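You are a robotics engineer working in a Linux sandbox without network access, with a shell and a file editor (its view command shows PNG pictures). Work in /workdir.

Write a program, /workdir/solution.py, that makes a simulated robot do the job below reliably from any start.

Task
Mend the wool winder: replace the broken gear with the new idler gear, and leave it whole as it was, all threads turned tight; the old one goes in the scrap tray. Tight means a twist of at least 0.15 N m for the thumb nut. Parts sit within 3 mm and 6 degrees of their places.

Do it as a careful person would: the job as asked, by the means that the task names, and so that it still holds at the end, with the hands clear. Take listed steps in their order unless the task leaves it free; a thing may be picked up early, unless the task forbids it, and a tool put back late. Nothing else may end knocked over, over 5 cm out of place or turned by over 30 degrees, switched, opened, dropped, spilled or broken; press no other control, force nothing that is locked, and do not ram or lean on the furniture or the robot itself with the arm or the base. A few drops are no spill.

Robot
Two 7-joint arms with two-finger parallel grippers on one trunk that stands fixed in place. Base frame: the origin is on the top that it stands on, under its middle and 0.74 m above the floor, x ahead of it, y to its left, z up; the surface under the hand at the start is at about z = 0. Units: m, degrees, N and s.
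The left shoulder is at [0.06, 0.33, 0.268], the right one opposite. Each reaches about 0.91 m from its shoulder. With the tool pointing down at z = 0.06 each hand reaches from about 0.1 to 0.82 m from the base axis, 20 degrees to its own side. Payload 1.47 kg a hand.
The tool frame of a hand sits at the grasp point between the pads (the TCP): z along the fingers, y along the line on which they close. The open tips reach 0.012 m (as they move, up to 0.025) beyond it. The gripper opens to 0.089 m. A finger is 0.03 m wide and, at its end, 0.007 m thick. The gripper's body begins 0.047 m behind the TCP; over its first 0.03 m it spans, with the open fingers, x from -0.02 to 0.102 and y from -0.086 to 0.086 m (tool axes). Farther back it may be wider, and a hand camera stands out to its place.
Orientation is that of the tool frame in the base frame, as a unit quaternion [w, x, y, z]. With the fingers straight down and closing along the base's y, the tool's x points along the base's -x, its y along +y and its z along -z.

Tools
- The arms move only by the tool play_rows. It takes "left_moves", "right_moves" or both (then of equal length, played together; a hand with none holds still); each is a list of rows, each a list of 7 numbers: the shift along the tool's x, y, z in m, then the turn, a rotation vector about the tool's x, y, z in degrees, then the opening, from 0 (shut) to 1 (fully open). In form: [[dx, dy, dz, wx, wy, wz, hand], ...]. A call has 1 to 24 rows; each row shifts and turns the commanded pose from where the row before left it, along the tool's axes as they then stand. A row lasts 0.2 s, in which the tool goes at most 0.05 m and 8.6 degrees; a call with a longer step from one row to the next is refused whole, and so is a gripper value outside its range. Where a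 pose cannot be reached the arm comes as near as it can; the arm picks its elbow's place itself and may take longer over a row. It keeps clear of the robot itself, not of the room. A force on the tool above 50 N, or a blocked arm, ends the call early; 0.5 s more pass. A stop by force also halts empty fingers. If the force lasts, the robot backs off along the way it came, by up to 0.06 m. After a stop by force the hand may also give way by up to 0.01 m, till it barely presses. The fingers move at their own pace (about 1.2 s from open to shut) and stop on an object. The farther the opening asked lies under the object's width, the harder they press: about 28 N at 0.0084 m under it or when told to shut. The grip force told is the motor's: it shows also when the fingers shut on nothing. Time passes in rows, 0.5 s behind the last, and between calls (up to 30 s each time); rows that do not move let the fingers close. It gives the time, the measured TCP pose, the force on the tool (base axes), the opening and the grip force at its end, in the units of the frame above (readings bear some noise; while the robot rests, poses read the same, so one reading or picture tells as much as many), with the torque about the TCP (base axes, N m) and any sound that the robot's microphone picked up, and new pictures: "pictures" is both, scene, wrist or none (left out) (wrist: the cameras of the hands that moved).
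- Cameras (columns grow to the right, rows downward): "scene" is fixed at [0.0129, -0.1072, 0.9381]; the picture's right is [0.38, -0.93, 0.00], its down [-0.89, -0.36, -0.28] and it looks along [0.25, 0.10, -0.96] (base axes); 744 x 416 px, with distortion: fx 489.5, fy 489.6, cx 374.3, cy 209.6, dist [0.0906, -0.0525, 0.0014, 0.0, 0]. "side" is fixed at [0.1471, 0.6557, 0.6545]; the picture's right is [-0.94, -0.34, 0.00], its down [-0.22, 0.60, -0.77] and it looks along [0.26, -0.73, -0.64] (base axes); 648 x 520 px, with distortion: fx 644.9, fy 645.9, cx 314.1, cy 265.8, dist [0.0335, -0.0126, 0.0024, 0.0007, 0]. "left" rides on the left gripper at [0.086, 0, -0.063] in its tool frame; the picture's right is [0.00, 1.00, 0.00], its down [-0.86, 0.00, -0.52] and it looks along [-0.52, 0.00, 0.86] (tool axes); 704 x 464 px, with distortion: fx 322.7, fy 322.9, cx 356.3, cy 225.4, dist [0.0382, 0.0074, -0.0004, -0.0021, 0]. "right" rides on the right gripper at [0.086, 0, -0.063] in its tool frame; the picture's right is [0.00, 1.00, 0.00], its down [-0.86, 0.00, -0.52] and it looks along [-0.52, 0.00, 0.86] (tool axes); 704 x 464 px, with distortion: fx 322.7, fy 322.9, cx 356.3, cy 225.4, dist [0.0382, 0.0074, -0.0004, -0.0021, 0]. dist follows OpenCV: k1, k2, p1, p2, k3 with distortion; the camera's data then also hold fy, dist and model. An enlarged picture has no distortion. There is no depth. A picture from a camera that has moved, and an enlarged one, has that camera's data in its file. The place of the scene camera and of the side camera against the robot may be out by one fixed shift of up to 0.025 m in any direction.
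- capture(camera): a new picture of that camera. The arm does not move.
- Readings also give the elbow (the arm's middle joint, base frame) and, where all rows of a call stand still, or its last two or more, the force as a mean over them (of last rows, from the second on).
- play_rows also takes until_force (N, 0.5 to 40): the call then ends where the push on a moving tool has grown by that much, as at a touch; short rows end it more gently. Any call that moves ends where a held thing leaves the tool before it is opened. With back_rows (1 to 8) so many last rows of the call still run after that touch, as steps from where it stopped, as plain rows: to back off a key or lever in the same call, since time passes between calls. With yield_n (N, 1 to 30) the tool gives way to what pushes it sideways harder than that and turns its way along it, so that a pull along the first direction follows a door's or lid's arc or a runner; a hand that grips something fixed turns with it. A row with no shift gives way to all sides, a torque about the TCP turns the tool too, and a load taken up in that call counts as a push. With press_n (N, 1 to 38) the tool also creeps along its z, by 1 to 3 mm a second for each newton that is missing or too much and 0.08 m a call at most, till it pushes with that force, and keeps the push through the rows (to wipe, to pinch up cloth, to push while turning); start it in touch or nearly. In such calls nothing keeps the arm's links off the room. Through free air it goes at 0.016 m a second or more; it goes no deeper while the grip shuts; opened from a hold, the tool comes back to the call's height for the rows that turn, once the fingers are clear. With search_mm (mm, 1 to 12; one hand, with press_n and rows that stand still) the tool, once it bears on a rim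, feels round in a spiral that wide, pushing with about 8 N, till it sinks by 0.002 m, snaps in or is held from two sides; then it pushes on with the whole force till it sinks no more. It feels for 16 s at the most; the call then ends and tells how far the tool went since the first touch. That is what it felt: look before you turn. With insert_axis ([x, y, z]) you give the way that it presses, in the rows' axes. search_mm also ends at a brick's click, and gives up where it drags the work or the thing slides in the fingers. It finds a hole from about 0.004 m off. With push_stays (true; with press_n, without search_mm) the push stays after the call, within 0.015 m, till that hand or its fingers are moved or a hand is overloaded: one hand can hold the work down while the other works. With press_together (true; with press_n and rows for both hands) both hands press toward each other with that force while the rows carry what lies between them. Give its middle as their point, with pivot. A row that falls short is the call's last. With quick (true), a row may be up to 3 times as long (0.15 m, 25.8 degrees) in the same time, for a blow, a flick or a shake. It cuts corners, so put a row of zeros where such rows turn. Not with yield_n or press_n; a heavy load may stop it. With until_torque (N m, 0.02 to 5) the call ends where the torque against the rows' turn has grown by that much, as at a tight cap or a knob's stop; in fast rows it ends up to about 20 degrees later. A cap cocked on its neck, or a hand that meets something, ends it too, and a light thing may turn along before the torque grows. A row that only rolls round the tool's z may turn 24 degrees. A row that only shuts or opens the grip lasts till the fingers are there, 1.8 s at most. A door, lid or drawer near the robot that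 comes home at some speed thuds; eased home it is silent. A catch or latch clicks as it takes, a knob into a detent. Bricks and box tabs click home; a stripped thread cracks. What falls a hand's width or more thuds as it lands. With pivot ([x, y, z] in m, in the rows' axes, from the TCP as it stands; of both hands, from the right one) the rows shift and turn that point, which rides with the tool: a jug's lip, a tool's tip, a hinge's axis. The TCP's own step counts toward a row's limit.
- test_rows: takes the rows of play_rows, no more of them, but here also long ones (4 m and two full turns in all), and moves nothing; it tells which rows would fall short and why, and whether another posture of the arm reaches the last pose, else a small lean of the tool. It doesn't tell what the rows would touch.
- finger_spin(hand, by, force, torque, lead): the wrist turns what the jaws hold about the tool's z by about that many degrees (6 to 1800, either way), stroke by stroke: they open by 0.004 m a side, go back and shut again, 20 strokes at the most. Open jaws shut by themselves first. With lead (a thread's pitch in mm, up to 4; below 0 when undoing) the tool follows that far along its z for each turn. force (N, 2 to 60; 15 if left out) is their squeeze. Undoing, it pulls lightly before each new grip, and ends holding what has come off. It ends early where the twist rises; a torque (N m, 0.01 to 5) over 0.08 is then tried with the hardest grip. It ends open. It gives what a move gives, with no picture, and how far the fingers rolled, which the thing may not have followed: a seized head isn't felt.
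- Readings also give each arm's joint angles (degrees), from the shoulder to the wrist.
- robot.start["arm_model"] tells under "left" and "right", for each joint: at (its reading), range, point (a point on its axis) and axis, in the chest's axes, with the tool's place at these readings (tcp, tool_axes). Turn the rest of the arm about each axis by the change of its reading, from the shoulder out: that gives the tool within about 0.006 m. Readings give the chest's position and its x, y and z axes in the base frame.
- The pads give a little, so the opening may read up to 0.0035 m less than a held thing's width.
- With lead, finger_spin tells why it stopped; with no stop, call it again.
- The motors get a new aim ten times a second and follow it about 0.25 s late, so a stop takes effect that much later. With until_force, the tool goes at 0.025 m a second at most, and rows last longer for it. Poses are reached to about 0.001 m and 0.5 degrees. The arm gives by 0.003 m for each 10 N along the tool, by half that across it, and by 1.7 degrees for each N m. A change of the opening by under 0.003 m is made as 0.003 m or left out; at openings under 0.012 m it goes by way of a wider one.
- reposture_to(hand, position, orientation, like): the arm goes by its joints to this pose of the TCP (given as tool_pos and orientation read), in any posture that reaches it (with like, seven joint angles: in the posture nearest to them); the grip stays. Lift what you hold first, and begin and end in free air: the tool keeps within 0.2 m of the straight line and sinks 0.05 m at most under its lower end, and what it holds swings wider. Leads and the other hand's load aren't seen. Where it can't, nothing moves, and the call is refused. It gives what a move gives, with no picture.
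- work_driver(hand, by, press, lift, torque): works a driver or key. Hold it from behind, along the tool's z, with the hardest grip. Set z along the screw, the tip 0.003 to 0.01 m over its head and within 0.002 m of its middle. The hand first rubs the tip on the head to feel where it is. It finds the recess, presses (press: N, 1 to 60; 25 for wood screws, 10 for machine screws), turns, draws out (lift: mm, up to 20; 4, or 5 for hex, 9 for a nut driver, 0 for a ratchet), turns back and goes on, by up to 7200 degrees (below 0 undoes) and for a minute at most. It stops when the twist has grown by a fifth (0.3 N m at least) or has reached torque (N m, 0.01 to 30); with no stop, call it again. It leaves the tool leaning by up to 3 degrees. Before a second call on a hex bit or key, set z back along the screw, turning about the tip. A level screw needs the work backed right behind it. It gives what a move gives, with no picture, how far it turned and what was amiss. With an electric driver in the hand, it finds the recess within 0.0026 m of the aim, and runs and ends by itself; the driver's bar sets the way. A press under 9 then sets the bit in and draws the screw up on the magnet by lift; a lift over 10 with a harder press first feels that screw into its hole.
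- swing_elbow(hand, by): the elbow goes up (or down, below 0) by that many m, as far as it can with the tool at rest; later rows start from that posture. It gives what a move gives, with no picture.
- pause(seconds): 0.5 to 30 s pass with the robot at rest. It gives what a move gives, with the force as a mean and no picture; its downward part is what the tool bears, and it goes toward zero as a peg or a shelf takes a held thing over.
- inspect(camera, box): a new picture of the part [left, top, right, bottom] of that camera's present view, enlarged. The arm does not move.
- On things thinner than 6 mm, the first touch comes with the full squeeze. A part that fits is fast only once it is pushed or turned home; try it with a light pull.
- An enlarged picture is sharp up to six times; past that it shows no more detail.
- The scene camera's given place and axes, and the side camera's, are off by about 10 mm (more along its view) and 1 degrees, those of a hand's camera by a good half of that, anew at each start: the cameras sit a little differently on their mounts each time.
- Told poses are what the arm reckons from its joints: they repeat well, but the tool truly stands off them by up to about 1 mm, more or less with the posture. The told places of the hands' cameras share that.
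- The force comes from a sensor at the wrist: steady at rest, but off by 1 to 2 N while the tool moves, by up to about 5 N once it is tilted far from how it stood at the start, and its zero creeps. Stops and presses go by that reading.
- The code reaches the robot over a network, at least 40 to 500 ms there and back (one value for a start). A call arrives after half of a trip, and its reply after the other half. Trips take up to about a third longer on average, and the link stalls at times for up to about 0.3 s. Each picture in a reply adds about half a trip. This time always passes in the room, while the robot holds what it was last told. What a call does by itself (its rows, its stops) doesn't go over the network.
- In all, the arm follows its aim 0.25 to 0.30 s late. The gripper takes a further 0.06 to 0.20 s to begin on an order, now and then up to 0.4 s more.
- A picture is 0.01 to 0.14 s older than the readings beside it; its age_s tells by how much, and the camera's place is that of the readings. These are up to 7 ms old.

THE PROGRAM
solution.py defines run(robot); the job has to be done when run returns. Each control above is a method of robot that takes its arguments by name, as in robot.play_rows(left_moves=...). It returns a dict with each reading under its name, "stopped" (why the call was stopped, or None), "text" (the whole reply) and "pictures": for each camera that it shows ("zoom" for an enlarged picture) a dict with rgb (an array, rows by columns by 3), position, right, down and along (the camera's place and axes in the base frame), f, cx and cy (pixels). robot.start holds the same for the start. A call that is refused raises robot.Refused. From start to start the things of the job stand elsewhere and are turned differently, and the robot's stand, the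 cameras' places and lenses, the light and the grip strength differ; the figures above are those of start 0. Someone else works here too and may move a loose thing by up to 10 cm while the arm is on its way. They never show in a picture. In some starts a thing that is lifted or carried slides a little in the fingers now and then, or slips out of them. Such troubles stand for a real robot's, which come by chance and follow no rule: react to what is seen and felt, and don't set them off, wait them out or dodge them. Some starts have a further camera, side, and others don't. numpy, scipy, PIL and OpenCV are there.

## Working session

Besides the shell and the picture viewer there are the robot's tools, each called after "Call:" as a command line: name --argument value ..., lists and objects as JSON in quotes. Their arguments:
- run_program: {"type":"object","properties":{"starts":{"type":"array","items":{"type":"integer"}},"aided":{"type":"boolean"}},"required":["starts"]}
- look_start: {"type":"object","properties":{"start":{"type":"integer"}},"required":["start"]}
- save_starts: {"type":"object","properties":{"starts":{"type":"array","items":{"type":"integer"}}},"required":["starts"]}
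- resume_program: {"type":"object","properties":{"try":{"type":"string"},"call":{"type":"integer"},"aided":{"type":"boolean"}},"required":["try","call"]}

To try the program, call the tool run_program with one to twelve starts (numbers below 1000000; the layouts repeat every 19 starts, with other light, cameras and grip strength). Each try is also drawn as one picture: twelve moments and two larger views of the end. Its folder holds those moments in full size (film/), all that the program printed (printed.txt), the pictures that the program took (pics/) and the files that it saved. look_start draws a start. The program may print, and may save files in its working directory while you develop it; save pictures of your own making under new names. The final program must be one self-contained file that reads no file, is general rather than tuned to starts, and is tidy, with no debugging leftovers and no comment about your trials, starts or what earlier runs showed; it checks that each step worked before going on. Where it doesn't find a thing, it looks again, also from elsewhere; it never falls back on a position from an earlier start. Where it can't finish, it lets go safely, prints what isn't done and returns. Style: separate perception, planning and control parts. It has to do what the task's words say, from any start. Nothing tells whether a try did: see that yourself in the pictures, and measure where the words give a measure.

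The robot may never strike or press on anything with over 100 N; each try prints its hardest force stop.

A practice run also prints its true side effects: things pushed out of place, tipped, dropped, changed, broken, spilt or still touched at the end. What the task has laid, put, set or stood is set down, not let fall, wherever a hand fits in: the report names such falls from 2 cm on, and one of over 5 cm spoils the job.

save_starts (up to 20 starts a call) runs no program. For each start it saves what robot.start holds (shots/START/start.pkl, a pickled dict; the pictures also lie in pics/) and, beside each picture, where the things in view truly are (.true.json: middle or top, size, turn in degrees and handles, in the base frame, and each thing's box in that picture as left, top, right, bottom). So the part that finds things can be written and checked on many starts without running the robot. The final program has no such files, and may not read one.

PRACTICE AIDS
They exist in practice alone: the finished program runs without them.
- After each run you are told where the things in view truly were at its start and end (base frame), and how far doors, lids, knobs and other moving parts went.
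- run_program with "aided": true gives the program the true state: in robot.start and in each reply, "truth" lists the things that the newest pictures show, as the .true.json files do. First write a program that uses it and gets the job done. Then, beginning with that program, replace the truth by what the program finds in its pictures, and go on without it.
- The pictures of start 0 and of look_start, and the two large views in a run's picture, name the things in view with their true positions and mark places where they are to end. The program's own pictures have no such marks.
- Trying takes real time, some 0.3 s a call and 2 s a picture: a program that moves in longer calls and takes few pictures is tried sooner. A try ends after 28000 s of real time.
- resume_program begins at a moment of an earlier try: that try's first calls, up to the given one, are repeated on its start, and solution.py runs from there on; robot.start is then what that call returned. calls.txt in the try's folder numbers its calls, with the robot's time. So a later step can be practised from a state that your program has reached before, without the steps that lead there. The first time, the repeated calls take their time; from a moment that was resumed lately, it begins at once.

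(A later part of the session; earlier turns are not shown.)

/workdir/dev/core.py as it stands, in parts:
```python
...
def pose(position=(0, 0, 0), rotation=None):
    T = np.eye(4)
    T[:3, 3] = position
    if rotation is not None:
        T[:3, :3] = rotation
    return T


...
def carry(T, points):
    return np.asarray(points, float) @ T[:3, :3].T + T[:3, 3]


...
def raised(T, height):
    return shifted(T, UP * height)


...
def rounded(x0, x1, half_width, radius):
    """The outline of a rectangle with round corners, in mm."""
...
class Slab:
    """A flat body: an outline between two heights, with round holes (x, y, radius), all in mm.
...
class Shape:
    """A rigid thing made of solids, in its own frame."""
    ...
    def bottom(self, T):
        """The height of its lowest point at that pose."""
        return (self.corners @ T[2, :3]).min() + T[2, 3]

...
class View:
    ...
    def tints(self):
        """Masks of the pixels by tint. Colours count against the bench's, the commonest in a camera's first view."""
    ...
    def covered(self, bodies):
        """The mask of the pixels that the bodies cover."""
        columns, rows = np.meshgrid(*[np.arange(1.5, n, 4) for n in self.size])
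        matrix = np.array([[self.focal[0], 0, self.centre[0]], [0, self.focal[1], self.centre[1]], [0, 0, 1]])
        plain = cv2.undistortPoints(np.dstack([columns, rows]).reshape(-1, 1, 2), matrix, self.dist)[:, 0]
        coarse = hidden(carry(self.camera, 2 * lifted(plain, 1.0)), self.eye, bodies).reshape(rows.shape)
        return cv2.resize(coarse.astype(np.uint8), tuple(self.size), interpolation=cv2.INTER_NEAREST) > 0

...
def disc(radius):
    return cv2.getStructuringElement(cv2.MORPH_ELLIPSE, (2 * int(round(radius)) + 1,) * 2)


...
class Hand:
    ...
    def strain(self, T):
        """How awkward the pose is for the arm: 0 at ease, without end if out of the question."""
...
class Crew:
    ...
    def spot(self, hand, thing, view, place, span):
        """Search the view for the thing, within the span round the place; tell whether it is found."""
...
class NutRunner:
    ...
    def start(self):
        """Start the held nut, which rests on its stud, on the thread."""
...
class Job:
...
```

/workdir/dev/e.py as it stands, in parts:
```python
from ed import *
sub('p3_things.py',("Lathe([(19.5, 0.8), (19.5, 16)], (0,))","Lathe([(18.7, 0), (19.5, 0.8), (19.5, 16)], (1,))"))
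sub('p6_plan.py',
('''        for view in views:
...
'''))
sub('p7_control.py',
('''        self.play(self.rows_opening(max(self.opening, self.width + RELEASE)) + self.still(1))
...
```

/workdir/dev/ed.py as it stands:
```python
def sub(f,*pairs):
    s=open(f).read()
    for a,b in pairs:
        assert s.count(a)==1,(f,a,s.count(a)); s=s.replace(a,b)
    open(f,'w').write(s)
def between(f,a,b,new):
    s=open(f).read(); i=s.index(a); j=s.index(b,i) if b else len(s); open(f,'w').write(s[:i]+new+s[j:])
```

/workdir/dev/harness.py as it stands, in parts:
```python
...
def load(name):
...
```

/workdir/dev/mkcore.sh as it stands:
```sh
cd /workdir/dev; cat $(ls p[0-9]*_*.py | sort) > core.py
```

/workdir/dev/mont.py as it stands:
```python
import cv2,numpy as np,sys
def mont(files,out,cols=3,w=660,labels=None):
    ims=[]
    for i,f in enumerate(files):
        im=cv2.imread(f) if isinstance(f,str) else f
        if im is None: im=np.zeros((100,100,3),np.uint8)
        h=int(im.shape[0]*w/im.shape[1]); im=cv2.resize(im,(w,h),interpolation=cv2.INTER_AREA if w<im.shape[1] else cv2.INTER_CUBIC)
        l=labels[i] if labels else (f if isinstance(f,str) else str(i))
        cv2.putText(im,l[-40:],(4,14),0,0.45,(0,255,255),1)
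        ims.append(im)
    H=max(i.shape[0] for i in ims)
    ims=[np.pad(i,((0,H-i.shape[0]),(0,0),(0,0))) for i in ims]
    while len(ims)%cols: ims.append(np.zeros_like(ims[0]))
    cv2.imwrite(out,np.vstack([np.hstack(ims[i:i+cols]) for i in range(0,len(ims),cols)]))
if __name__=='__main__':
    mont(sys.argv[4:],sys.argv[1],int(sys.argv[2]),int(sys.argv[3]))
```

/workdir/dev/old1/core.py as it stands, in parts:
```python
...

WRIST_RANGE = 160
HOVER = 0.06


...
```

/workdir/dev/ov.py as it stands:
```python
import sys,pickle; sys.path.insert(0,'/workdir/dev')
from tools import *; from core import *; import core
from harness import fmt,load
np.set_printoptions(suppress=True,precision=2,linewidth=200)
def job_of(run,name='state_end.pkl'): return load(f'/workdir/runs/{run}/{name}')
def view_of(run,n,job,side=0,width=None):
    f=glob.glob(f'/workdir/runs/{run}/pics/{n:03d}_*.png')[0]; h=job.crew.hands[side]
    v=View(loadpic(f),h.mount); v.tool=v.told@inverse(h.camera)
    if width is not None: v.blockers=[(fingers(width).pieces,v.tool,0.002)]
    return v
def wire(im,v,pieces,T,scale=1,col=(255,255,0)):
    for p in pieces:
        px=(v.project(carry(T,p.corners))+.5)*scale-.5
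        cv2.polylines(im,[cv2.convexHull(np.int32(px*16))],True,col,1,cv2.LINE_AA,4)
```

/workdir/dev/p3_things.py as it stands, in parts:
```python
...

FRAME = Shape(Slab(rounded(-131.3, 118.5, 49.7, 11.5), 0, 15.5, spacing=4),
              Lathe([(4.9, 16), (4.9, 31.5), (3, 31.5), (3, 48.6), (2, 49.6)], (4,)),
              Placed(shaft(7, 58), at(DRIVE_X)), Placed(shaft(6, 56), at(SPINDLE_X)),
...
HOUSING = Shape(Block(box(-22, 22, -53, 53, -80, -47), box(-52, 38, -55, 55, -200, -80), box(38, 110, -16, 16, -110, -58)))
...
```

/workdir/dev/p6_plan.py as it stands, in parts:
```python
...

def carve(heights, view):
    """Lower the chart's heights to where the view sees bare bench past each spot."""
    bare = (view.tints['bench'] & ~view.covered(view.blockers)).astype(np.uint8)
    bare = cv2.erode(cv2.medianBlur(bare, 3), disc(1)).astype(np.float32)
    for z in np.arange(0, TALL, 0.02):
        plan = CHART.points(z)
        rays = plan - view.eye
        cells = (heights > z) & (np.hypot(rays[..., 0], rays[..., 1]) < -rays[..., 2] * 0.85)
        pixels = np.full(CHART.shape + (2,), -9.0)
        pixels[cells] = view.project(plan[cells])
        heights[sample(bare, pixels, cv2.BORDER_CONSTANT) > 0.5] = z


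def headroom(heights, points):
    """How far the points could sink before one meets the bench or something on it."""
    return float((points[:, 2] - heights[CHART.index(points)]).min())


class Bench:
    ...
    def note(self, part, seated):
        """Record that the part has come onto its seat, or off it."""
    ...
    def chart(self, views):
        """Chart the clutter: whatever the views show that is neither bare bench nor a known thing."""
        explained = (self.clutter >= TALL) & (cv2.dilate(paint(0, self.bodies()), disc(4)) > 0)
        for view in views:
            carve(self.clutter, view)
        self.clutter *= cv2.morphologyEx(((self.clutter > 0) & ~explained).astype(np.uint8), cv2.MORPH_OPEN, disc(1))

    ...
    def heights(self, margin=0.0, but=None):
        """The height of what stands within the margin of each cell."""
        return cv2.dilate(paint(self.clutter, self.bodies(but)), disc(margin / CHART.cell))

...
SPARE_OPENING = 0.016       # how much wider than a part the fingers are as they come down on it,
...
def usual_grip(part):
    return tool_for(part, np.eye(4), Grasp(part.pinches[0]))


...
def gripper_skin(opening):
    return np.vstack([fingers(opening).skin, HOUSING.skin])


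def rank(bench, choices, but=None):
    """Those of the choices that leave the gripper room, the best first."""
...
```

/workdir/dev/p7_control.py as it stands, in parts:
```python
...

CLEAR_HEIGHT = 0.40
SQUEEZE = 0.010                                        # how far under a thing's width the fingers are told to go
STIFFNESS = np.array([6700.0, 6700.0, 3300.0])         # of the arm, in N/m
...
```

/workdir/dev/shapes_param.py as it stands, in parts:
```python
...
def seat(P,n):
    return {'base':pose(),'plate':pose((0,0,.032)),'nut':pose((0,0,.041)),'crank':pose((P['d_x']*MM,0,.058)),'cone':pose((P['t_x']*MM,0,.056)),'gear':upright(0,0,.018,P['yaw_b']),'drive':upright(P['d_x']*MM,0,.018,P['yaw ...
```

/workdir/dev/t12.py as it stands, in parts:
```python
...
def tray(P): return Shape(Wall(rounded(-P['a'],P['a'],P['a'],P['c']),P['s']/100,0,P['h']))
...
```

```bash
cd /workdir/dev; python3 - <<'E'
from ed import *
sub('p7_control.py',('CLEAR_HEIGHT = 0.40\n','WRIST_RANGE = 160\nCLEAR_HEIGHT = 0.40\n'))
E
sh mkcore.sh; python3 t1.py
```

```text
3 1/1/400 ([378, -278], 91) 1/1/521 ([150, -80], 91) 1/30/407 ([150, 18], 1) 1/1/598 ([346, -435], 46) 1/5/44 ([237, -363], -15) 0.1s gear 132 [('r', 0, -117), ('r', 0, -137), ('r', 0, -157)]
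7 1/1/668 ([141, 81], 45) 1/1/620 ([210, -20], 90) 1/29/490 ([198, -90], 90) 1/1/588 ([366, -330], 90) 1/4/50 ([259, -267], 15) 0.1s gear 156 [('r', 0, -120), ('r', 0, -100), ('r', 0, -140)]
8 1/1/592 ([153, 21], 45) 1/1/503 ([188, -76], 45) 1/28/454 ([210, 78], 45) 1/1/724 ([354, -246], 90) 1/4/40 ([240, -181], 45) 0.1s gear 53 [('r', -30, 160), ('r', -30, 140), ('l', -15, 100)]
9 1/1/602 ([153, 21], 45) 1/1/502 ([378, -164], 90) 1/28/357 ([210, 78], 45) 1/1/693 ([354, -306], 90) 1/4/30 ([248, -153], 15) 0.1s gear 136 [('r', 0, -139), ('r', 0, -159), ('r', 0, -179)]
10 1/1/826 ([174, -14], 90) 1/1/685 ([258, -68], 90) 1/31/667 ([258, 42], 90) 1/1/784 ([369, -302], 45) 1/5/52 ([227, -204], 30) 0.1s gear 66 [('r', 0, -138), ('r', 0, -118), ('r', 0, -98)]
11 0/0/551 ([438, -122], 90) 0/0/699 ([258, 28], 90) 0/0/596 ([186, 42], 90) 0/0/618 ([309, -242], 45) 0/0/38 ([253, -132], 15) 0.1s gear 149 [('r', 0, -131), ('r', 0, -151), ('r', 0, -171)]
12 1/1/660 ([126, -86], 91) 1/1/576 ([198, -20], 91) 1/30/483 ([210, -90], 1) 1/1/688 ([351, 166], 136) 1/5/33 ([328, -260], 45) 0.1s gear 155 [('r', 0, -104), ('r', 0, -124), ('r', 0, 156)]
13 1/1/835 ([174, -2], 90) 1/1/633 ([258, -56], 90) 1/30/567 ([258, 54], 90) 1/1/769 ([334, -387], 45) 1/5/44 ([332, -213], 15) 0.1s gear 61 [('r', -30, 133), ('r', -30, 153), ('r', -30, 173)]
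15 1/1/743 ([390, -170], 89) 1/1/516 ([210, 16], 89) 1/28/308 ([150, -18], -1) 1/1/652 ([318, -270], -1) 1/4/53 ([199, -134], 60) 0.1s gear 144 [('r', 0, -134), ('r', 0, -154), ('r', 0, -174)]Traceback (most recent call last):
  File "/workdir/dev/t1.py", line 20, in <module>
    hand.load=None; g=b.parts[-1]; c=rank(b,grasp_choices(job.crew.hands,g),g)
                                            ~~~~~~~~~~~~~^^^^^^^^^^^^^^^^^^
  File "/workdir/dev/core.py", line 963, in grasp_choices
    tool = tool_for(part, part.pose, grasp)
  File "/workdir/dev/core.py", line 923, in tool_for
    centre = T @ pinch.frame
             ~~^~~~~~~~~~~~~
ValueError: matmul: Input operand 0 does not have enough dimensions (has 0, gufunc core with signature (n?,k),(k,m?)->(n?,m?) requires 1)
```

```bash
cd /workdir/dev; sed -i 's/^    hand.load=None; g=b.parts\[-1\]; c=/    hand.load=None; g=b.parts[-1]; c=[] if g.pose is None else /' t1.py; python3 t1.py | tail -9; python3 mont.py m.png 4 350 /workdir/runs/030_start{11,17,13,8}/chart00.png
```

```text
8 1/1/592 ([153, 21], 45) 1/1/503 ([188, -76], 45) 1/28/454 ([210, 78], 45) 1/1/724 ([354, -246], 90) 1/4/40 ([240, -181], 45) 0.1s gear 53 [('r', -30, 160), ('r', -30, 140), ('l', -15, 100)]
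9 1/1/602 ([153, 21], 45) 1/1/502 ([378, -164], 90) 1/28/357 ([210, 78], 45) 1/1/693 ([354, -306], 90) 1/4/30 ([248, -153], 15) 0.1s gear 136 [('r', 0, -139), ('r', 0, -159), ('r', 0, -179)]
10 1/1/826 ([174, -14], 90) 1/1/685 ([258, -68], 90) 1/31/667 ([258, 42], 90) 1/1/784 ([369, -302], 45) 1/5/52 ([227, -204], 30) 0.1s gear 66 [('r', 0, -138), ('r', 0, -118), ('r', 0, -98)]
11 0/0/551 ([438, -122], 90) 0/0/699 ([258, 28], 90) 0/0/596 ([186, 42], 90) 0/0/618 ([309, -242], 45) 0/0/38 ([253, -132], 15) 0.1s gear 149 [('r', 0, -131), ('r', 0, -151), ('r', 0, -171)]
12 1/1/660 ([126, -86], 91) 1/1/576 ([198, -20], 91) 1/30/483 ([210, -90], 1) 1/1/688 ([351, 166], 136) 1/5/33 ([328, -260], 45) 0.1s gear 155 [('r', 0, -104), ('r', 0, -124), ('r', 0, 156)]
13 1/1/835 ([174, -2], 90) 1/1/633 ([258, -56], 90) 1/30/567 ([258, 54], 90) 1/1/769 ([334, -387], 45) 1/5/44 ([332, -213], 15) 0.1s gear 61 [('r', -30, 133), ('r', -30, 153), ('r', -30, 173)]
15 1/1/743 ([390, -170], 89) 1/1/516 ([210, 16], 89) 1/28/308 ([150, -18], -1) 1/1/652 ([318, -270], -1) 1/4/53 ([199, -134], 60) 0.1s gear 144 [('r', 0, -134), ('r', 0, -154), ('r', 0, -174)]
17 1/1/770 ([462, -194], 90) 1/1/638 ([258, -32], 90) 1/28/578 ([186, -18], 90) 1/1/773 ([310, -254], 45) 1/5/39 ([248, -139], 45) 0.0s gear 0 []
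4 1/1/550 ([342, 166], 90) 1/1/546 ([150, -80], 90) 1/32/546 ([174, 42], 90) 1/1/750 ([330, -378], 90) 1/5/6 ([198, -348], 0) 0.1s gear 22 [('r', -30, -151), ('r', 30, 29), ('l', -30, -111)]Traceback (most recent call last):
  File "/workdir/dev/t1.py", line 6, in <module>
    f=sorted(glob.glob(f'/workdir/runs/{run}/state*.pkl')); f=[x for x in f if 'state00' not in x][0]
                                                              ~~~~~~~~~~~~~~~~~~~~~~~~~~~~~~~~~~~~^^^
IndexError: list index out of range
```

View /workdir/dev/m.png

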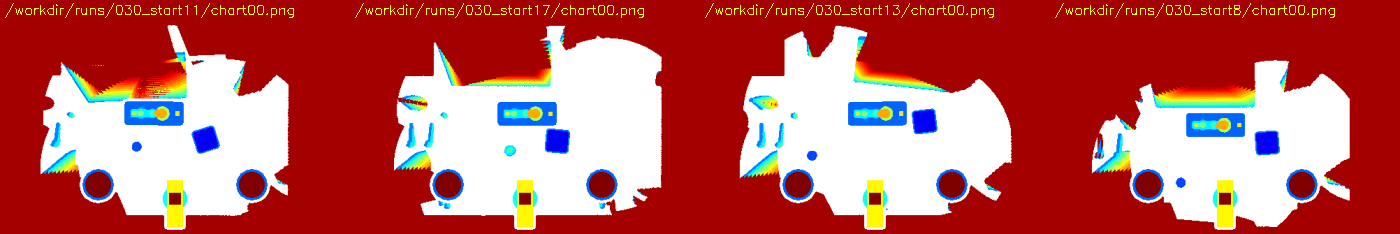

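```bash
cd /workdir/dev; python3 - <<'E'
from ed import *
sub('p6_plan.py',
('''def carve(heights, view):
    """Lower the chart's heights to where the view sees bare bench past each spot."""
    bare = (view.tints['bench'] & ~view.covered(view.blockers)).astype(np.uint8)
    bare = cv2.erode(cv2.medianBlur(bare, 3), disc(1)).astype(np.float32)
''','''def carve(heights, view, winder):
    """Lower the chart's heights to where the view sees bare bench, or the winder's dark base, past each spot."""
    base = view.covered([(BASE.pieces, winder, 0.003)]) & ~view.tints['pale']
    bare = ((view.tints['bench'] | base) & ~view.covered(view.blockers)).astype(np.uint8)
    bare = cv2.erode(cv2.medianBlur(bare, 3), disc(1)).astype(np.float32)
'''),('carve(self.clutter, view)','carve(self.clutter, view, self.winder.pose)'))
sub('p3_things.py',('''FRAME = Shape(Slab(rounded(-131.3, 118.5, 49.7, 11.5), 0, 15.5, spacing=4),
              Lathe''','''BASE = Slab(rounded(-131.3, 118.5, 49.7, 11.5), 0, 15.5, spacing=4)
FRAME = Shape(BASE, Lathe'''))
E
sh mkcore.sh; cat > t2.py <<'E'
from ov import *
import time,os,harness
class R:
    Refused=Exception
for run in ['030_start%d'%i for i in (11,17,13,8,6,3,9,15)]:
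    old=pickle.load(open(sorted(glob.glob(f'/workdir/runs/{run}/state*.pkl'))[1],'rb')); s=int(run.split('start')[1])
    R.start=pickle.load(open(f'/workdir/shots/{s}/start.pkl','rb'))
    job=Job(R); b=job.bench; b.winder.pose=old.bench.winder.pose; b.tray.pose=old.bench.tray.pose; b.parts[-1].pose=old.bench.parts[-1].pose
    ns=[int(os.path.basename(f)[:3]) for f in sorted(glob.glob(f'/workdir/runs/{run}/pics/*_right.png'))][1:8]
    views=[view_of(run,n,old,0,0.088) for n in ns]
    t=time.time(); b.chart(views); t=time.time()-t
    harness.chart(job,f'c{s}.png')
    hand=job.crew.worker; out=[]
    for part in b.parts[:5]:
        tool=b.winder.pose@part.seat@usual_grip(part)
        out.append([round(headroom(b.heights(m),carry(tool,gripper_skin(round(part.pinches[0].width+SPARE_OPENING,3))))*1000) for m in (0.003,0.009)]); 
        out[-1].append(round(headroom(cv2.dilate(b.clutter,disc(3)),carry(raised(tool,0),HOUSING.skin))*1000)); b.note(part,False)
    print(s,'%.1fs'%t,out)
E
python3 t2.py; python3 mont.py m.png 4 350 c{11,17,13,8,6,3,9,15}.png
```

```text
11 0.6s [[9, -51, 171], [20, -16, 125], [16, -9, 110], [6, -5, 99], [7, -13, 83]]
17 0.6s [[9, -51, 171], [20, -16, 132], [5, -9, 117], [6, -5, 106], [9, -6, 90]]
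13 0.6s [[9, -51, 171], [20, -16, 132], [16, -9, 117], [6, -5, 106], [9, -6, 90]]
8 0.6s [[9, -51, 171], [20, -16, 132], [5, -9, 117], [6, -5, 106], [9, -6, 90]]
6 0.7s [[9, -51, 171], [20, -16, 132], [5, -9, 117], [6, -5, 106], [9, -6, 90]]
3 0.7s [[9, -50, 171], [20, -16, 132], [5, -9, 117], [6, -5, 106], [9, -6, 90]]
9 0.6s [[9, -51, 171], [20, -16, 132], [5, -9, 117], [6, -5, 106], [9, -6, 90]]
15 0.6s [[9, -51, 171], [20, -16, 132], [16, -9, 117], [6, -5, 106], [9, -6, 90]]
```

View /workdir/dev/m.png

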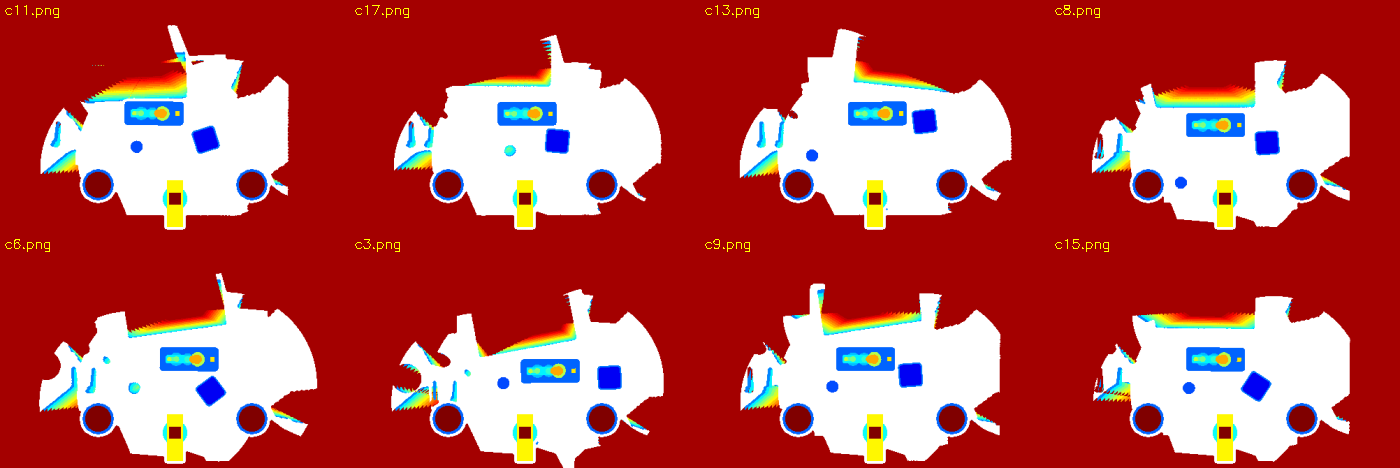

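```bash
cd /workdir/dev; python3 - <<'E'
from ed import *
between('p6_plan.py','def rank(bench','def alike','''def rank(bench, choices, but=None):
    """Those of the choices that leave the gripper room, the best first."""
    charts = [(bench.heights(margin, but), cost) for margin, cost in ((0.018, 0), (0.012, 1), (0.006, 2), (0.003, 3), (0, 7))]
    ranked = []
    for choice in choices:
        cost = choice.penalty + choice.hand.strain(choice.pose)
        if cost < np.inf and HOUSING.bottom(choice.pose) > 0.012:
            points = carry(choice.pose, gripper_skin(round(choice.opening, 3)))
            ranked.append((cost + next((c for heights, c in charts if headroom(heights, points) > 0), np.inf), choice))
    return [choice for cost, choice in sorted(ranked, key=lambda pair: pair[0]) if cost < np.inf]


''')
E
sh mkcore.sh; cat ../solution.py
```

```text
import sys; sys.path.insert(0,'/workdir/dev')
import harness
def run(robot): harness.main(robot)
```

Call:
run_program --starts '[13]' --aided true

```text
start 13: the program ran to its end; ended at 680 s after 335 calls; force stops 0; side effects: none; picture: runs/031_start13/film.png
truly, at the start (base frame, m): drive gear middle [0.365, 0.045, 0.043], turned -90.0 degrees; idler gear middle [0.185, 0.271, 0.006], turned -157.0 degrees; bridge plate middle [0.365, 0.009, 0.036], turned -90.0 degrees; thumb nut middle [0.365, -0.003, 0.048], turned -90.0 degrees; crank middle [0.365, 0.058, 0.077], turned -90.0 degrees; winding cone middle [0.365, -0.043, 0.104], turned -90.0 degrees; broken gear middle [0.365, -0.003, 0.024], turned -90.0 degrees; dish top [0.331, -0.212, 0.004], turned -84.0 degrees; wool winder leaflet middle [0.575, -0.129, 0.133], turned -96.0 degrees; scrap tray middle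 [0.331, -0.212, 0.009], turned -84.0 degrees; finial middle [0.355, 0.34, 0.015], turned 180.0 degrees; padded arm middle [0.272, 0.404, 0.007], turned -93.0 degrees
truly, at the end (base frame, m): drive gear middle [0.365, 0.045, 0.043], turned -92.0 degrees; idler gear middle [0.365, -0.003, 0.024], turned -170.0 degrees; bridge plate middle [0.365, 0.009, 0.036], turned -90.0 degrees; thumb nut middle [0.365, -0.003, 0.047], turned 71.0 degrees; crank middle [0.365, 0.058, 0.077], turned -92.0 degrees; winding cone middle [0.365, -0.043, 0.104], turned -91.0 degrees; broken gear middle [0.33, -0.212, 0.01], turned -90.0 degrees; dish top [0.331, -0.212, 0.004], turned -84.0 degrees; padded arm middle [0.274, 0.484, 0.007], turned -86.0 degrees; bust section middle [0.408, 0.45, 0.04], turned -100.0 degrees; dress form foot middle [0.335, 0.6, 0.013], turned -90.0 degrees; padded arm middle [0.272, 0.404, 0.007], turned -93.0 degrees; finial middle [0.355, 0.34, 0.015], turned 180.0 degrees; waist section middle [0.265, 0.73, 0.013], turned -105.0 degrees
DONE 335 calls
```

```bash
cd /workdir; cat > dev/brief.sh <<'E'
# usage: brief.sh run [grep pattern]
grep -E "${2:-===|PRINT|rec |rank|MOVED|TRUTH|fit winder|REFUSED|fall short}" /workdir/runs/$1/log.txt | sed -E 's/ +/ /g; s/ fits ([0-9]+) / f\1 /; s/ TRUE / T/' | cut -c1-${3:-200}
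E
sh dev/brief.sh 031_start13 "" 185 | sed -n 1,100p
```

```text
=== step 0 look over the bench call 0 real 0 cpu 0
 rank 23 of 27 ('r (234.13 6.36 362.49 | 0.0 22.0 -19.9) pen 0.0 str 0.2', '') 0.0s
 rec winder OK (366.48 -12.45 1.31 | -0.2 -0.2 89.6) d [-1.92 1.14 1.31 0.19 -0.23 -0.42] score 0.82 n 1349 tint 0.80 f1 0.2s mid [366.13 -19.11 77.6 ] T[365. -3. 24.] yaw -90.0 tilt 0
 rank 12 of 12 ('r (247.44 6.98 318.33 | 0.0 0.0 -9.0) pen 0.0 str 0.2', '') 0.0s
 rank 12 of 12 ('r (385.91 106.59 318.33 | 0.0 -0.0 -99.0) pen 0.0 str 0.0', '') 0.0s
 rank 12 of 12 ('r (486.77 -21.43 318.33 | 0.0 -0.0 176.0) pen 0.0 str 0.0', '') 0.0s
 rank 12 of 12 ('r (388.94 -130.96 318.33 | 0.0 -0.0 101.0) pen 0.0 str 0.2', '') 0.0s
 rec winder OK (367.61 -11.67 2.52 | -0.2 -0.2 89.8) d [-0.42 -0.77 2.52 0.23 -0.21 0.17] score 0.86 n 1352 tint 0.83 f1 0.2s mid [367.31 -18.38 78.8 ] T[365. -3. 24.] yaw -90.0 tilt 0
 rec winder OK (358.22 -5.45 2.16 | -0.5 -0.0 89.8) d [ 2.19 1.46 2.16 0. -0.48 0.23] score 0.86 n 1445 tint 0.85 f1 0.2s mid [357.56 -11.85 78.47] T[365. -3. 24.] yaw -90.0 tilt 0
 rec winder OK (362.64 3.42 1.61 | 0.1 0.2 89.7) d [ 2.6 -1.68 1.61 -0.17 0.05 0.15] score 0.91 n 1363 tint 0.72 f1 0.2s mid [362.68 -2.75 77.95] T[365. -3. 24.] yaw -90.0 tilt 0
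 rec winder OK (372.47 0.16 2.08 | -0.1 0.1 89.8) d [ 0.44 -0.93 2.08 -0.12 -0.13 0.23] score 0.82 n 944 tint 0.85 f1 0.2s mid [372.28 -6.08 78.41] T[365. -3. 24.] yaw -90.0 tilt 0
 fit winder (365.54 -4.04 0.00 | -0.0 -0.0 90.4) score 0.87 n 5044 mount [ 6.6 -3.57 0.19 0.04 0.11 -0.65]
 rank 23 of 27 ('r (270.85 173.92 355.85 | 0.0 36.0 -5.4) pen 1.4 str 0.3', '') 0.0s
 rec scrap tray NO (433.87 458.75 0.00 | -0.0 -0.0 45.1) d [-0.05 -1.04 0. 0. -0. 0.11] score 0.24 n 158 tint 0.35 f1 0.1s mid [433.87 458.75 9. ] T[ 331. -212. 9.] yaw -84.0 tilt 0
 rec new gear OK (184.91 271.64 0.15 | -0.1 -0.3 23.5) d [-0.06 -0.85 0.15 -0.02 -0.32 8.55] score 0.88 n 164 tint 0.55 f2 0.1s mid [184.88 271.64 6.15] T[185. 271. 6.] yaw -157.0 tilt 
 rank 18 of 27 ('r (271.14 -343.93 355.85 | -0.0 36.0 -64.5) pen 1.4 str 0.6', '') 0.0s
 rec scrap tray OK (331.55 -212.03 0.00 | 0.0 -0.0 6.8) d [-1.47 1.16 0. 0. -0. -0.74] score 0.67 n 252 tint 0.87 f1 0.0s mid [ 331.55 -212.03 9. ] T[ 331. -212. 9.] yaw -84.0 tilt 0
=== step 1 take off the cone call 31 real 75 cpu 6
 rank 1 of 1 ('r (365.79 -39.38 124.47 | 0.0 0.0 -89.6) pen 0.0 str 0.0', '') 0.0s
 fit winder (364.20 -3.96 0.37 | -0.0 0.0 90.4) score 0.90 n 731 mount 
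 rank 848 of 960 ('r (173.98 -0.92 68.23 | -0.0 0.0 -89.6) pen -1.7 str 0.0', '') 0.2s
 rec cone OK (173.77 -1.52 0.00 | 0.0 0.0 90.8) d [-0.2 0.13 0. -0. 0. 0.4 ] score 0.84 n 346 tint 0.85 f1 0.1s mid [173.83 -5.87 48.31] T[174. -5. 48.] yaw -90.0 tilt 0
=== step 2 take off the crank call 46 real 120 cpu 7
 rank 1 of 1 ('r (365.19 44.26 84.90 | 0.0 0.0 -89.6) pen 0.0 str 0.0', '') 0.0s
 fit winder (365.17 -4.31 0.43 | -0.0 0.1 90.4) score 0.87 n 847 mount 
 rank 671 of 960 ('r (258.11 -55.13 26.62 | -0.0 0.1 -89.6) pen -2.5 str 0.0', '') 0.3s
 rec crank OK (256.89 -55.69 0.00 | -0.0 0.0 90.3) d [-1.22 -0.14 0. -0. -0. -0.15] score 0.87 n 270 tint 0.70 f1 0.1s mid [256.82 -42.14 19.25] T[257. -41. 19.] yaw -90.0 tilt 0
=== step 3 take off the thumb nut call 60 real 166 cpu 8
 rank 1 of 1 ('r (365.54 -4.04 69.63 | 0.0 0.0 -89.6) pen 0.0 str 0.0', '') 0.0s
 fit winder (364.49 -4.01 -0.01 | -0.1 -0.0 90.4) score 0.86 n 819 mount 
 rank 587 of 960 ('r (258.00 66.00 28.93 | 0.0 -0.0 -44.5) pen -2.4 str 0.0', '') 0.3s
 rec thumb nut OK (257.04 64.80 0.00 | -0.0 0.0 135.4) d [-0.96 -1.2 0. -0. -0. -0.08] score 0.88 n 171 tint 0.96 f1 0.0s mid [257.04 64.8 6.95] T[257. 66. 7.] yaw 63.0 tilt 0
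=== step 4 take off the bridge plate call 125 real 487 cpu 9
 rank 1 of 1 ('r (365.45 7.96 59.00 | 0.0 0.0 -89.6) pen 0.0 str 0.0', '') 0.0s
 fit winder (364.46 -3.92 0.19 | -0.0 0.0 90.4) score 0.87 n 789 mount 
 rank 773 of 960 ('r (330.46 -377.50 27.62 | 0.1 0.1 -134.6) pen 0.4 str 0.0', '') 0.2s
 rec bridge plate OK (321.90 -386.86 -0.10 | -0.0 -0.0 45.9) d [ 0.32 -0.32 0. 0. -0. 0.5 ] score 0.90 n 324 tint 0.98 f1 0.0s mid [ 330.25 -378.24 4.3 ] T[ 331. -377. 5.] yaw -135.0 ti
=== step 5 put the broken gear in the scrap tray call 139 real 539 cpu 10
 rank 1 of 1 ('r (365.54 -4.04 43.34 | 0.0 0.0 -89.6) pen 0.0 str 0.0', '') 0.0s
 fit winder (364.44 -4.23 0.17 | -0.0 0.1 90.4) score 0.87 n 715 mount 
 rank 61 of 96 ('r (331.53 -212.27 29.93 | 0.1 0.0 -90.4) pen 0.0 str 0.0', '') 0.0s
 rec scrap tray OK (330.50 -212.97 0.00 | 0.0 -0.0 6.9) d [-1.05 -0.94 0. 0. 0. 0.13] score 0.64 n 160 tint 0.81 f1 0.0s mid [ 330.5 -212.97 9. ] T[ 331. -212. 9.] yaw -84.0 tilt 0
 rec scrap tray OK (330.62 -213.12 0.00 | -0.0 0.0 6.9) d [ 0.12 -0.16 0. -0. 0. -0.02] score 0.71 n 233 tint 0.74 f1 0.0s mid [ 330.62 -213.12 9. ] T[ 331. -212. 9.] yaw -84.0 tilt 0
 rec broken gear OK (329.47 -213.50 4.00 | -0.0 0.0 90.5) d [-1.02 -0.53 0. -0. -0. 0.51] score 0.81 n 164 tint 0.54 f1 0.0s mid [ 329.47 -213.5 10. ] T[ 330. -212. 10.] yaw -90.0 tilt 
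=== step 6 fit the new gear call 156 real 591 cpu 10
 rank 61 of 180 ('r (187.81 268.59 29.34 | 0.0 -30.0 133.5) pen 4.0 str 1.4', (1, -30)) 0.0s
 rec new gear OK (184.95 272.47 0.00 | 0.0 -0.0 23.7) d [0.06 0.8 0. 0. 0. 0.2 ] score 0.83 n 164 tint 0.75 f1 0.0s mid [184.95 272.47 6. ] T[185. 271. 6.] yaw -157.0 tilt 0
 rec new gear OK (182.89 274.22 0.00 | 0.0 0.0 24.1) d [-2.06 1.76 0. 0. 0. 0.33] score 0.83 n 160 tint 0.74 f1 0.0s mid [182.89 274.22 6. ] T[185. 271. 6.] yaw -157.0 tilt 0
 rank 399 of 960 ('r (239.51 -131.81 29.33 | 0.0 -29.6 133.4) pen -1.2 str 0.1', '') 0.3s
 rec new gear NO (234.68 -126.88 0.00 | -0.0 0.0 14.0) d [ 0.68 -0.88 0. -0. -0. -10.05] score 0.22 n 164 tint 0.71 f3 0.1s mid [ 234.68 -126.88 6. ] T[ 238. -129. 6.] yaw -157.0 tilt 0
 rec new gear OK (238.74 -128.42 0.44 | 0.1 -0.3 23.6) d [ 0.8 -1.25 0.44 0.22 -0.26 8.63] score 0.86 n 164 tint 0.72 f2 0.1s mid [ 238.72 -128.45 6.44] T[ 238. -129. 6.] yaw -157.0 til
 rank 143 of 180 ('r (238.42 -128.03 25.41 | 0.0 0.0 -86.4) pen 0.0 str 0.0', (-1, 0)) 0.0s
 rec new gear OK (237.75 -130.08 0.00 | -0.0 -0.0 23.7) d [-0.67 -2.06 0. 0. -0. 0.05] score 0.84 n 164 tint 0.68 f1 0.0s mid [ 237.75 -130.08 6. ] T[ 238. -129. 6.] yaw -157.0 tilt 0
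 rec new gear OK (237.72 -130.65 0.00 | -0.0 0.0 23.7) d [-0.03 -0.56 0. -0. -0. -0.01] score 0.85 n 164 tint 0.75 f1 0.0s mid [ 237.72 -130.65 6. ] T[ 238. -129. 6.] yaw -157.0 tilt 0
 rank 2 of 18 ('r (365.59 -3.68 43.80 | 0.0 0.2 -99.5) pen 3.3 str 0.0', '') 0.0s
 rec new gear OK (364.64 -3.29 76.24 | -0.1 -0.3 10.9) d [-0.71 0.47 0.24 -0.3 -0.04 0.31] score 0.83 n 156 tint 0.73 f1 0.0s mid [364.61 -3.28 82.24] T[365. -3. 82.] yaw -170.0 tilt 0
 fit winder (364.42 -3.82 -0.21 | 0.0 0.0 90.4) score 0.82 n 371 mount 
 rec new gear OK (364.41 -3.63 18.28 | -0.1 -0.0 10.4) d [-0.01 0.18 0.48 -0.05 -0.03 -0.03] score 0.89 n 135 tint 0.61 f1 0.0s mid [364.4 -3.62 24.28] T[365. -3. 24.] yaw -170.0 tilt 0
=== step 7 fit the bridge plate call 194 real 704 cpu 12
 rank 16 of 36 ('r (330.25 -378.24 26.90 | 0.0 0.0 -134.1) pen 0.0 str 0.0', (-1, 0)) 0.0s
 rec bridge plate OK (321.75 -386.95 -0.10 | -0.0 -0.0 45.9) d [-0.15 -0.09 0. 0. -0. -0. ] score 0.90 n 324 tint 0.98 f1 0.0s mid [ 330.1 -378.33 4.3 ] T[ 331. -377. 5.] yaw -135.0 til
 rec bridge plate OK (321.25 -387.33 -0.10 | 0.0 0.0 45.9) d [-0.5 -0.38 0. -0. 0. -0.03] score 0.85 n 324 tint 0.98 f1 0.0s mid [ 329.6 -378.71 4.3 ] T[ 331. -377. 5.] yaw -135.0 tilt 
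 rank 1 of 1 ('r (365.40 9.03 59.70 | 0.1 -0.0 -89.6) pen 0.0 str 0.0', '') 0.0s
 rec bridge plate OK (364.73 -2.32 77.03 | -0.4 0.0 90.3) d [-0.59 0.89 0.66 -0.14 -0.07 0.16] score 0.80 n 283 tint 0.99 f1 0.0s mid [364.63 9.68 81.42] T[365. 11. 81.] yaw -90.0 tilt 
 fit winder (364.52 -4.05 0.08 | 0.0 -0.0 90.4) score 0.83 n 75 mount 
 rec bridge plate OK (365.27 -3.89 32.17 | -0.1 0.0 90.4) d [ 0.75 0.17 0.08 -0.04 -0.12 -0.06] score 0.91 n 271 tint 0.96 f1 0.0s mid [365.19 8.11 36.56] T[365. 9. 36.] yaw -90.0 tilt 
=== step 8 fit the thumb nut call 212 real 760 cpu 13
 rank 373 of 864 ('r (257.04 64.80 29.03 | 0.0 0.0 -119.5) pen 0.0 str 0.0', (1, 0)) 0.2s
 rec thumb nut OK (256.40 65.53 0.00 | 0.0 0.0 135.4) d [-0.65 0.72 0. -0. 0. -0.06] score 0.89 n 173 tint 0.97 f1 0.0s mid [256.4 65.53 6.95] T[257. 66. 7.] yaw 63.0 tilt 0
 rec thumb nut OK (256.26 65.21 0.00 | 0.0 0.0 135.3) d [-0.14 -0.31 0. -0. 0. -0.16] score 0.78 n 167 tint 0.99 f1 0.0s mid [256.26 65.21 6.95] T[257. 66. 7.] yaw 63.0 tilt 0
 rank 32 of 72 ('r (365.46 -2.90 70.00 | 0.2 -0.1 -89.6) pen 0.0 str 0.0', '') 0.0s
 rec thumb nut OK (364.68 -2.17 77.37 | -0.9 -0.3 165.4) d [-0.54 2.23 1.77 1.05 -0.02 -0. ] score 0.86 n 131 tint 0.90 f1 0.0s mid [364.69 -2.28 84.32] T[365. -3. 83.] yaw 93.0 tilt 0
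 fit winder (364.57 -3.93 -0.02 | -0.0 -0.0 90.4) score 0.81 n 490 mount 
 rec thumb nut OK (364.68 -3.87 41.66 | -0.2 0.0 165.4) d [ 0.12 0.06 1.08 0.13 -0.06 -0. ] score 0.81 n 170 tint 0.76 f1 0.0s mid [364.67 -3.89 48.61] T[365. -3. 47.] yaw 71.0 tilt 0
=== step 9 fit the crank call 277 real 1107 cpu 14
 rank 26 of 72 ('r (256.89 -55.69 26.90 | 0.0 0.0 -89.7) pen 0.0 str 0.0', (-1, 0)) 0.0s
 rec crank OK (256.82 -55.52 0.00 | -0.0 0.0 90.3) d [-0.07 0.16 0. -0. -0. 0.01] score 0.87 n 270 tint 0.69 f1 0.1s mid [256.74 -41.97 19.25] T[257. -41. 19.] yaw -90.0 tilt 0
 rec crank OK (256.82 -55.85 0.00 | -0.0 0.0 90.3) d [ 0.01 -0.33 0. -0. -0. 0.01] score 0.92 n 217 tint 0.51 f1 0.1s mid [256.75 -42.3 19.25] T[257. -41. 19.] yaw -90.0 tilt 0
 rank 1 of 1 ('r (365.14 45.11 85.10 | 0.2 0.3 -89.7) pen 0.1 str 0.0', '') 0.0s
 rec crank OK (365.17 44.73 88.31 | -0.1 0.4 90.2) d [-0.48 -0.02 0.1 -0.41 -0.1 -0.14] score 0.88 n 187 tint 0.43 f1 0.0s mid [365.1 58.41 107.46] T[365. 59. 107.] yaw -90.0 tilt 0
 fit winder (365.08 -3.82 0.40 | 0.1 -0.0 90.1) score 0.78 n 204 mount 
 rec crank OK (364.60 43.69 58.19 | -0.1 0.1 88.9) d [-0.42 -0.78 -0.21 -0.12 -0.13 -1.24] score 0.82 n 270 tint 0.73 f1 0.0s mid [364.84 57.28 77.42] T[365. 58. 77.] yaw -92.0 tilt 0
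=== step 10 fit the cone call 303 real 1178 cpu 14
 rank 249 of 432 ('r (173.77 -1.27 68.47 | -0.0 0.0 -89.2) pen 0.0 str 0.0', (-1, 0)) 0.1s
 rec cone OK (173.64 -1.35 0.00 | 0.0 0.0 90.6) d [-0.13 0.17 0. -0. 0. -0.17] score 0.85 n 341 tint 0.85 f1 0.1s mid [173.69 -5.7 48.31] T[174. -5. 48.] yaw -90.0 tilt 0
 rec cone OK (173.45 -1.57 0.00 | 0.0 0.0 90.7) d [-0.2 -0.22 0. 0. 0. 0.11] score 0.90 n 311 tint 0.84 f1 0.1s mid [173.5 -5.92 48.31] T[174. -5. 48.] yaw -90.0 tilt 0
 rank 1 of 1 ('r (365.84 -39.69 125.00 | -0.2 0.0 -89.7) pen 0.0 str 0.0', '') 0.0s
 rec cone OK (365.10 -40.14 86.82 | -0.1 0.2 90.4) d [-0.64 0.42 0.42 -0.2 0.07 -0.08] score 0.87 n 262 tint 0.93 f1 0.0s mid [365.05 -44.31 135.15] T[365. -44. 134.] yaw -90.0 tilt 0
 fit winder (364.50 -3.95 -0.47 | 0.0 -0.0 90.4) score 0.79 n 370 mount 
 rec cone OK (363.91 -39.36 56.86 | 0.6 0.2 91.5) d [-0.86 0.22 1.34 -0.25 0.58 1.03] score 0.89 n 337 tint 0.91 f1 0.1s mid [364.52 -43.52 105.18] T[365. -43. 104.] yaw -91.0 tilt 0
=== step 11 take the hands away call 332 real 1253 cpu 15
```

```bash
cd /workdir; ls dev; wc -l dev/p[0-9]*_*.py dev/harness.py; cat solution.py; cat dev/DESIGN.md | head -80
```

```text
DESIGN.md
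P1.pkl
P2.pkl
__pycache__
brief.sh
c11.png
c13.png
c15.png
c17.png
c3.png
c6.png
c8.png
c9.png
core.py
e.py
ed.py
harness.py
joint.py
lib0.py
m.png
m1.png
m2.png
mkcore.sh
mont.py
mount0.pkl
old1
ov.py
p1_geometry.py
p2_solids.py
p3_things.py
p4_fit.py
p5_find.py
p6_plan.py
p7_control.py
p8_crew.py
p9_job.py
pfit.py
shapes_param.py
summ.py
t1.py
t10.py
t11.py
t12.py
t13.py
t14.py
t2.py
t3.py
t4.py
t5.py
t6.py
t7.py
t8.py
t9.py
tools.py
  100 dev/p1_geometry.py
  221 dev/p2_solids.py
  142 dev/p3_things.py
  191 dev/p4_fit.py
  148 dev/p5_find.py
  265 dev/p6_plan.py
  276 dev/p7_control.py
  195 dev/p8_crew.py
  312 dev/p9_job.py
  112 dev/harness.py
 1962 total
import sys; sys.path.insert(0,'/workdir/dev')
import harness
def run(robot): harness.main(robot)
# Redesign notes (after batch 030)
Facts
- mover: moves the part being approached ~75-80 mm (yaw kept) DURING the last descent from the hover (021_s1 plate, 030_s15 plate). Look again before closing (done).
- slip-outs ~2-3 % per carry at any moment of a carry (030_s9 crank from 8 cm -> on its side, 5 cm off, tilt 93; 030_s10 plate from 2 cm, flat). slide: 021_s8 plate 4 mm down, 1 deg.
- nut: thread starts with nut bottom at ~47 (THREAD=6.5 mm), captured at mere touch (unguarded lift -> 50 N stop, 030_s17). spring test -2.5 N gives false "free" (030_s8, s11) -> guarded lift (until_force 6). torque ~0.012 Nm/deg, pads slip 0.27; 6-deg steps until reading >=0.22 works.
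- gear mesh window +-3..4 deg; transient touches -> push again.
- reach: span<0.18 from own shoulder impossible upright (lean outward 15-22 deg works, tray s4); right hand near left column (camera <0.16 from (0.06,0.33)) "meets other arm"; test_rows only with other arm parked; gear next to trunk bracket (s4,s14,s16) and near left shoulder (s13) needs pitched grasps; calibrate viewpoints near pole have no free way (s5, s14); overlook poses may fall short (tolerate).
Plan
1 pinches (centre, axis, width, depth) per part -> grasps with pitch 0..+-60 about closing axis, shifted to clear the support; 3D check of fingers vs the part itself; approach within finger planes.
  gear: tips; plate: width at several x; nut: knurl; crank: hub (y), knob (axis x, small opening) to stand it up; cone: body any direction (pick ~-55, place ~+48).
2 greedy regrasp via table: choose (grasp, next stance) with least tilt; stances: upright, nut on edge, crank on side, as it lay; drop <=10 mm allowed w/ penalty; non-standard hold -> set_down + pick_up again (also hand change).
3 choose by rank, test_rows on the real route, skip candidates alike to failed ones, per hand with other arm parked; travel tries several routes, fallback reposture.
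4 locate fallen part: wide Search w/ few stances -> zoom -> Search over all orientations -> LOOSE fit, prefer ON_TOP if comparable; first test "on its shaft" (z, yaw free) -> take_off at that pose.
5 sight_load multi-start (slides); else set down blind. nut: first turn about nut axis, pull test before first release, then standard grip.
6 clutter carved incrementally by every wide view, found things erased from it.
7 verify each seating + final check; all lifts off the winder guarded; safe let-go on giving up.

# v2 implementation decisions (13:30 UTC)
- only the right hand works on the winder; the left only fetches (set_down -> right re-picks). usable hold = right hand and tool lean < 12.
- Pinch(frame,width,depth); rests = upright or quarter turns about the closing axis; Choice(hand,pose,opening,penalty,detail); Crew.approach = rank + test_rows on real route + go.
- calibration: per-view fits -> linear mount guess -> joint fit (local minima score up to 0.51 => threshold 0.6). left/right told frames differ ~3 mm.
- gear stencil uses tip radius. old version saved in dev/old1.
```

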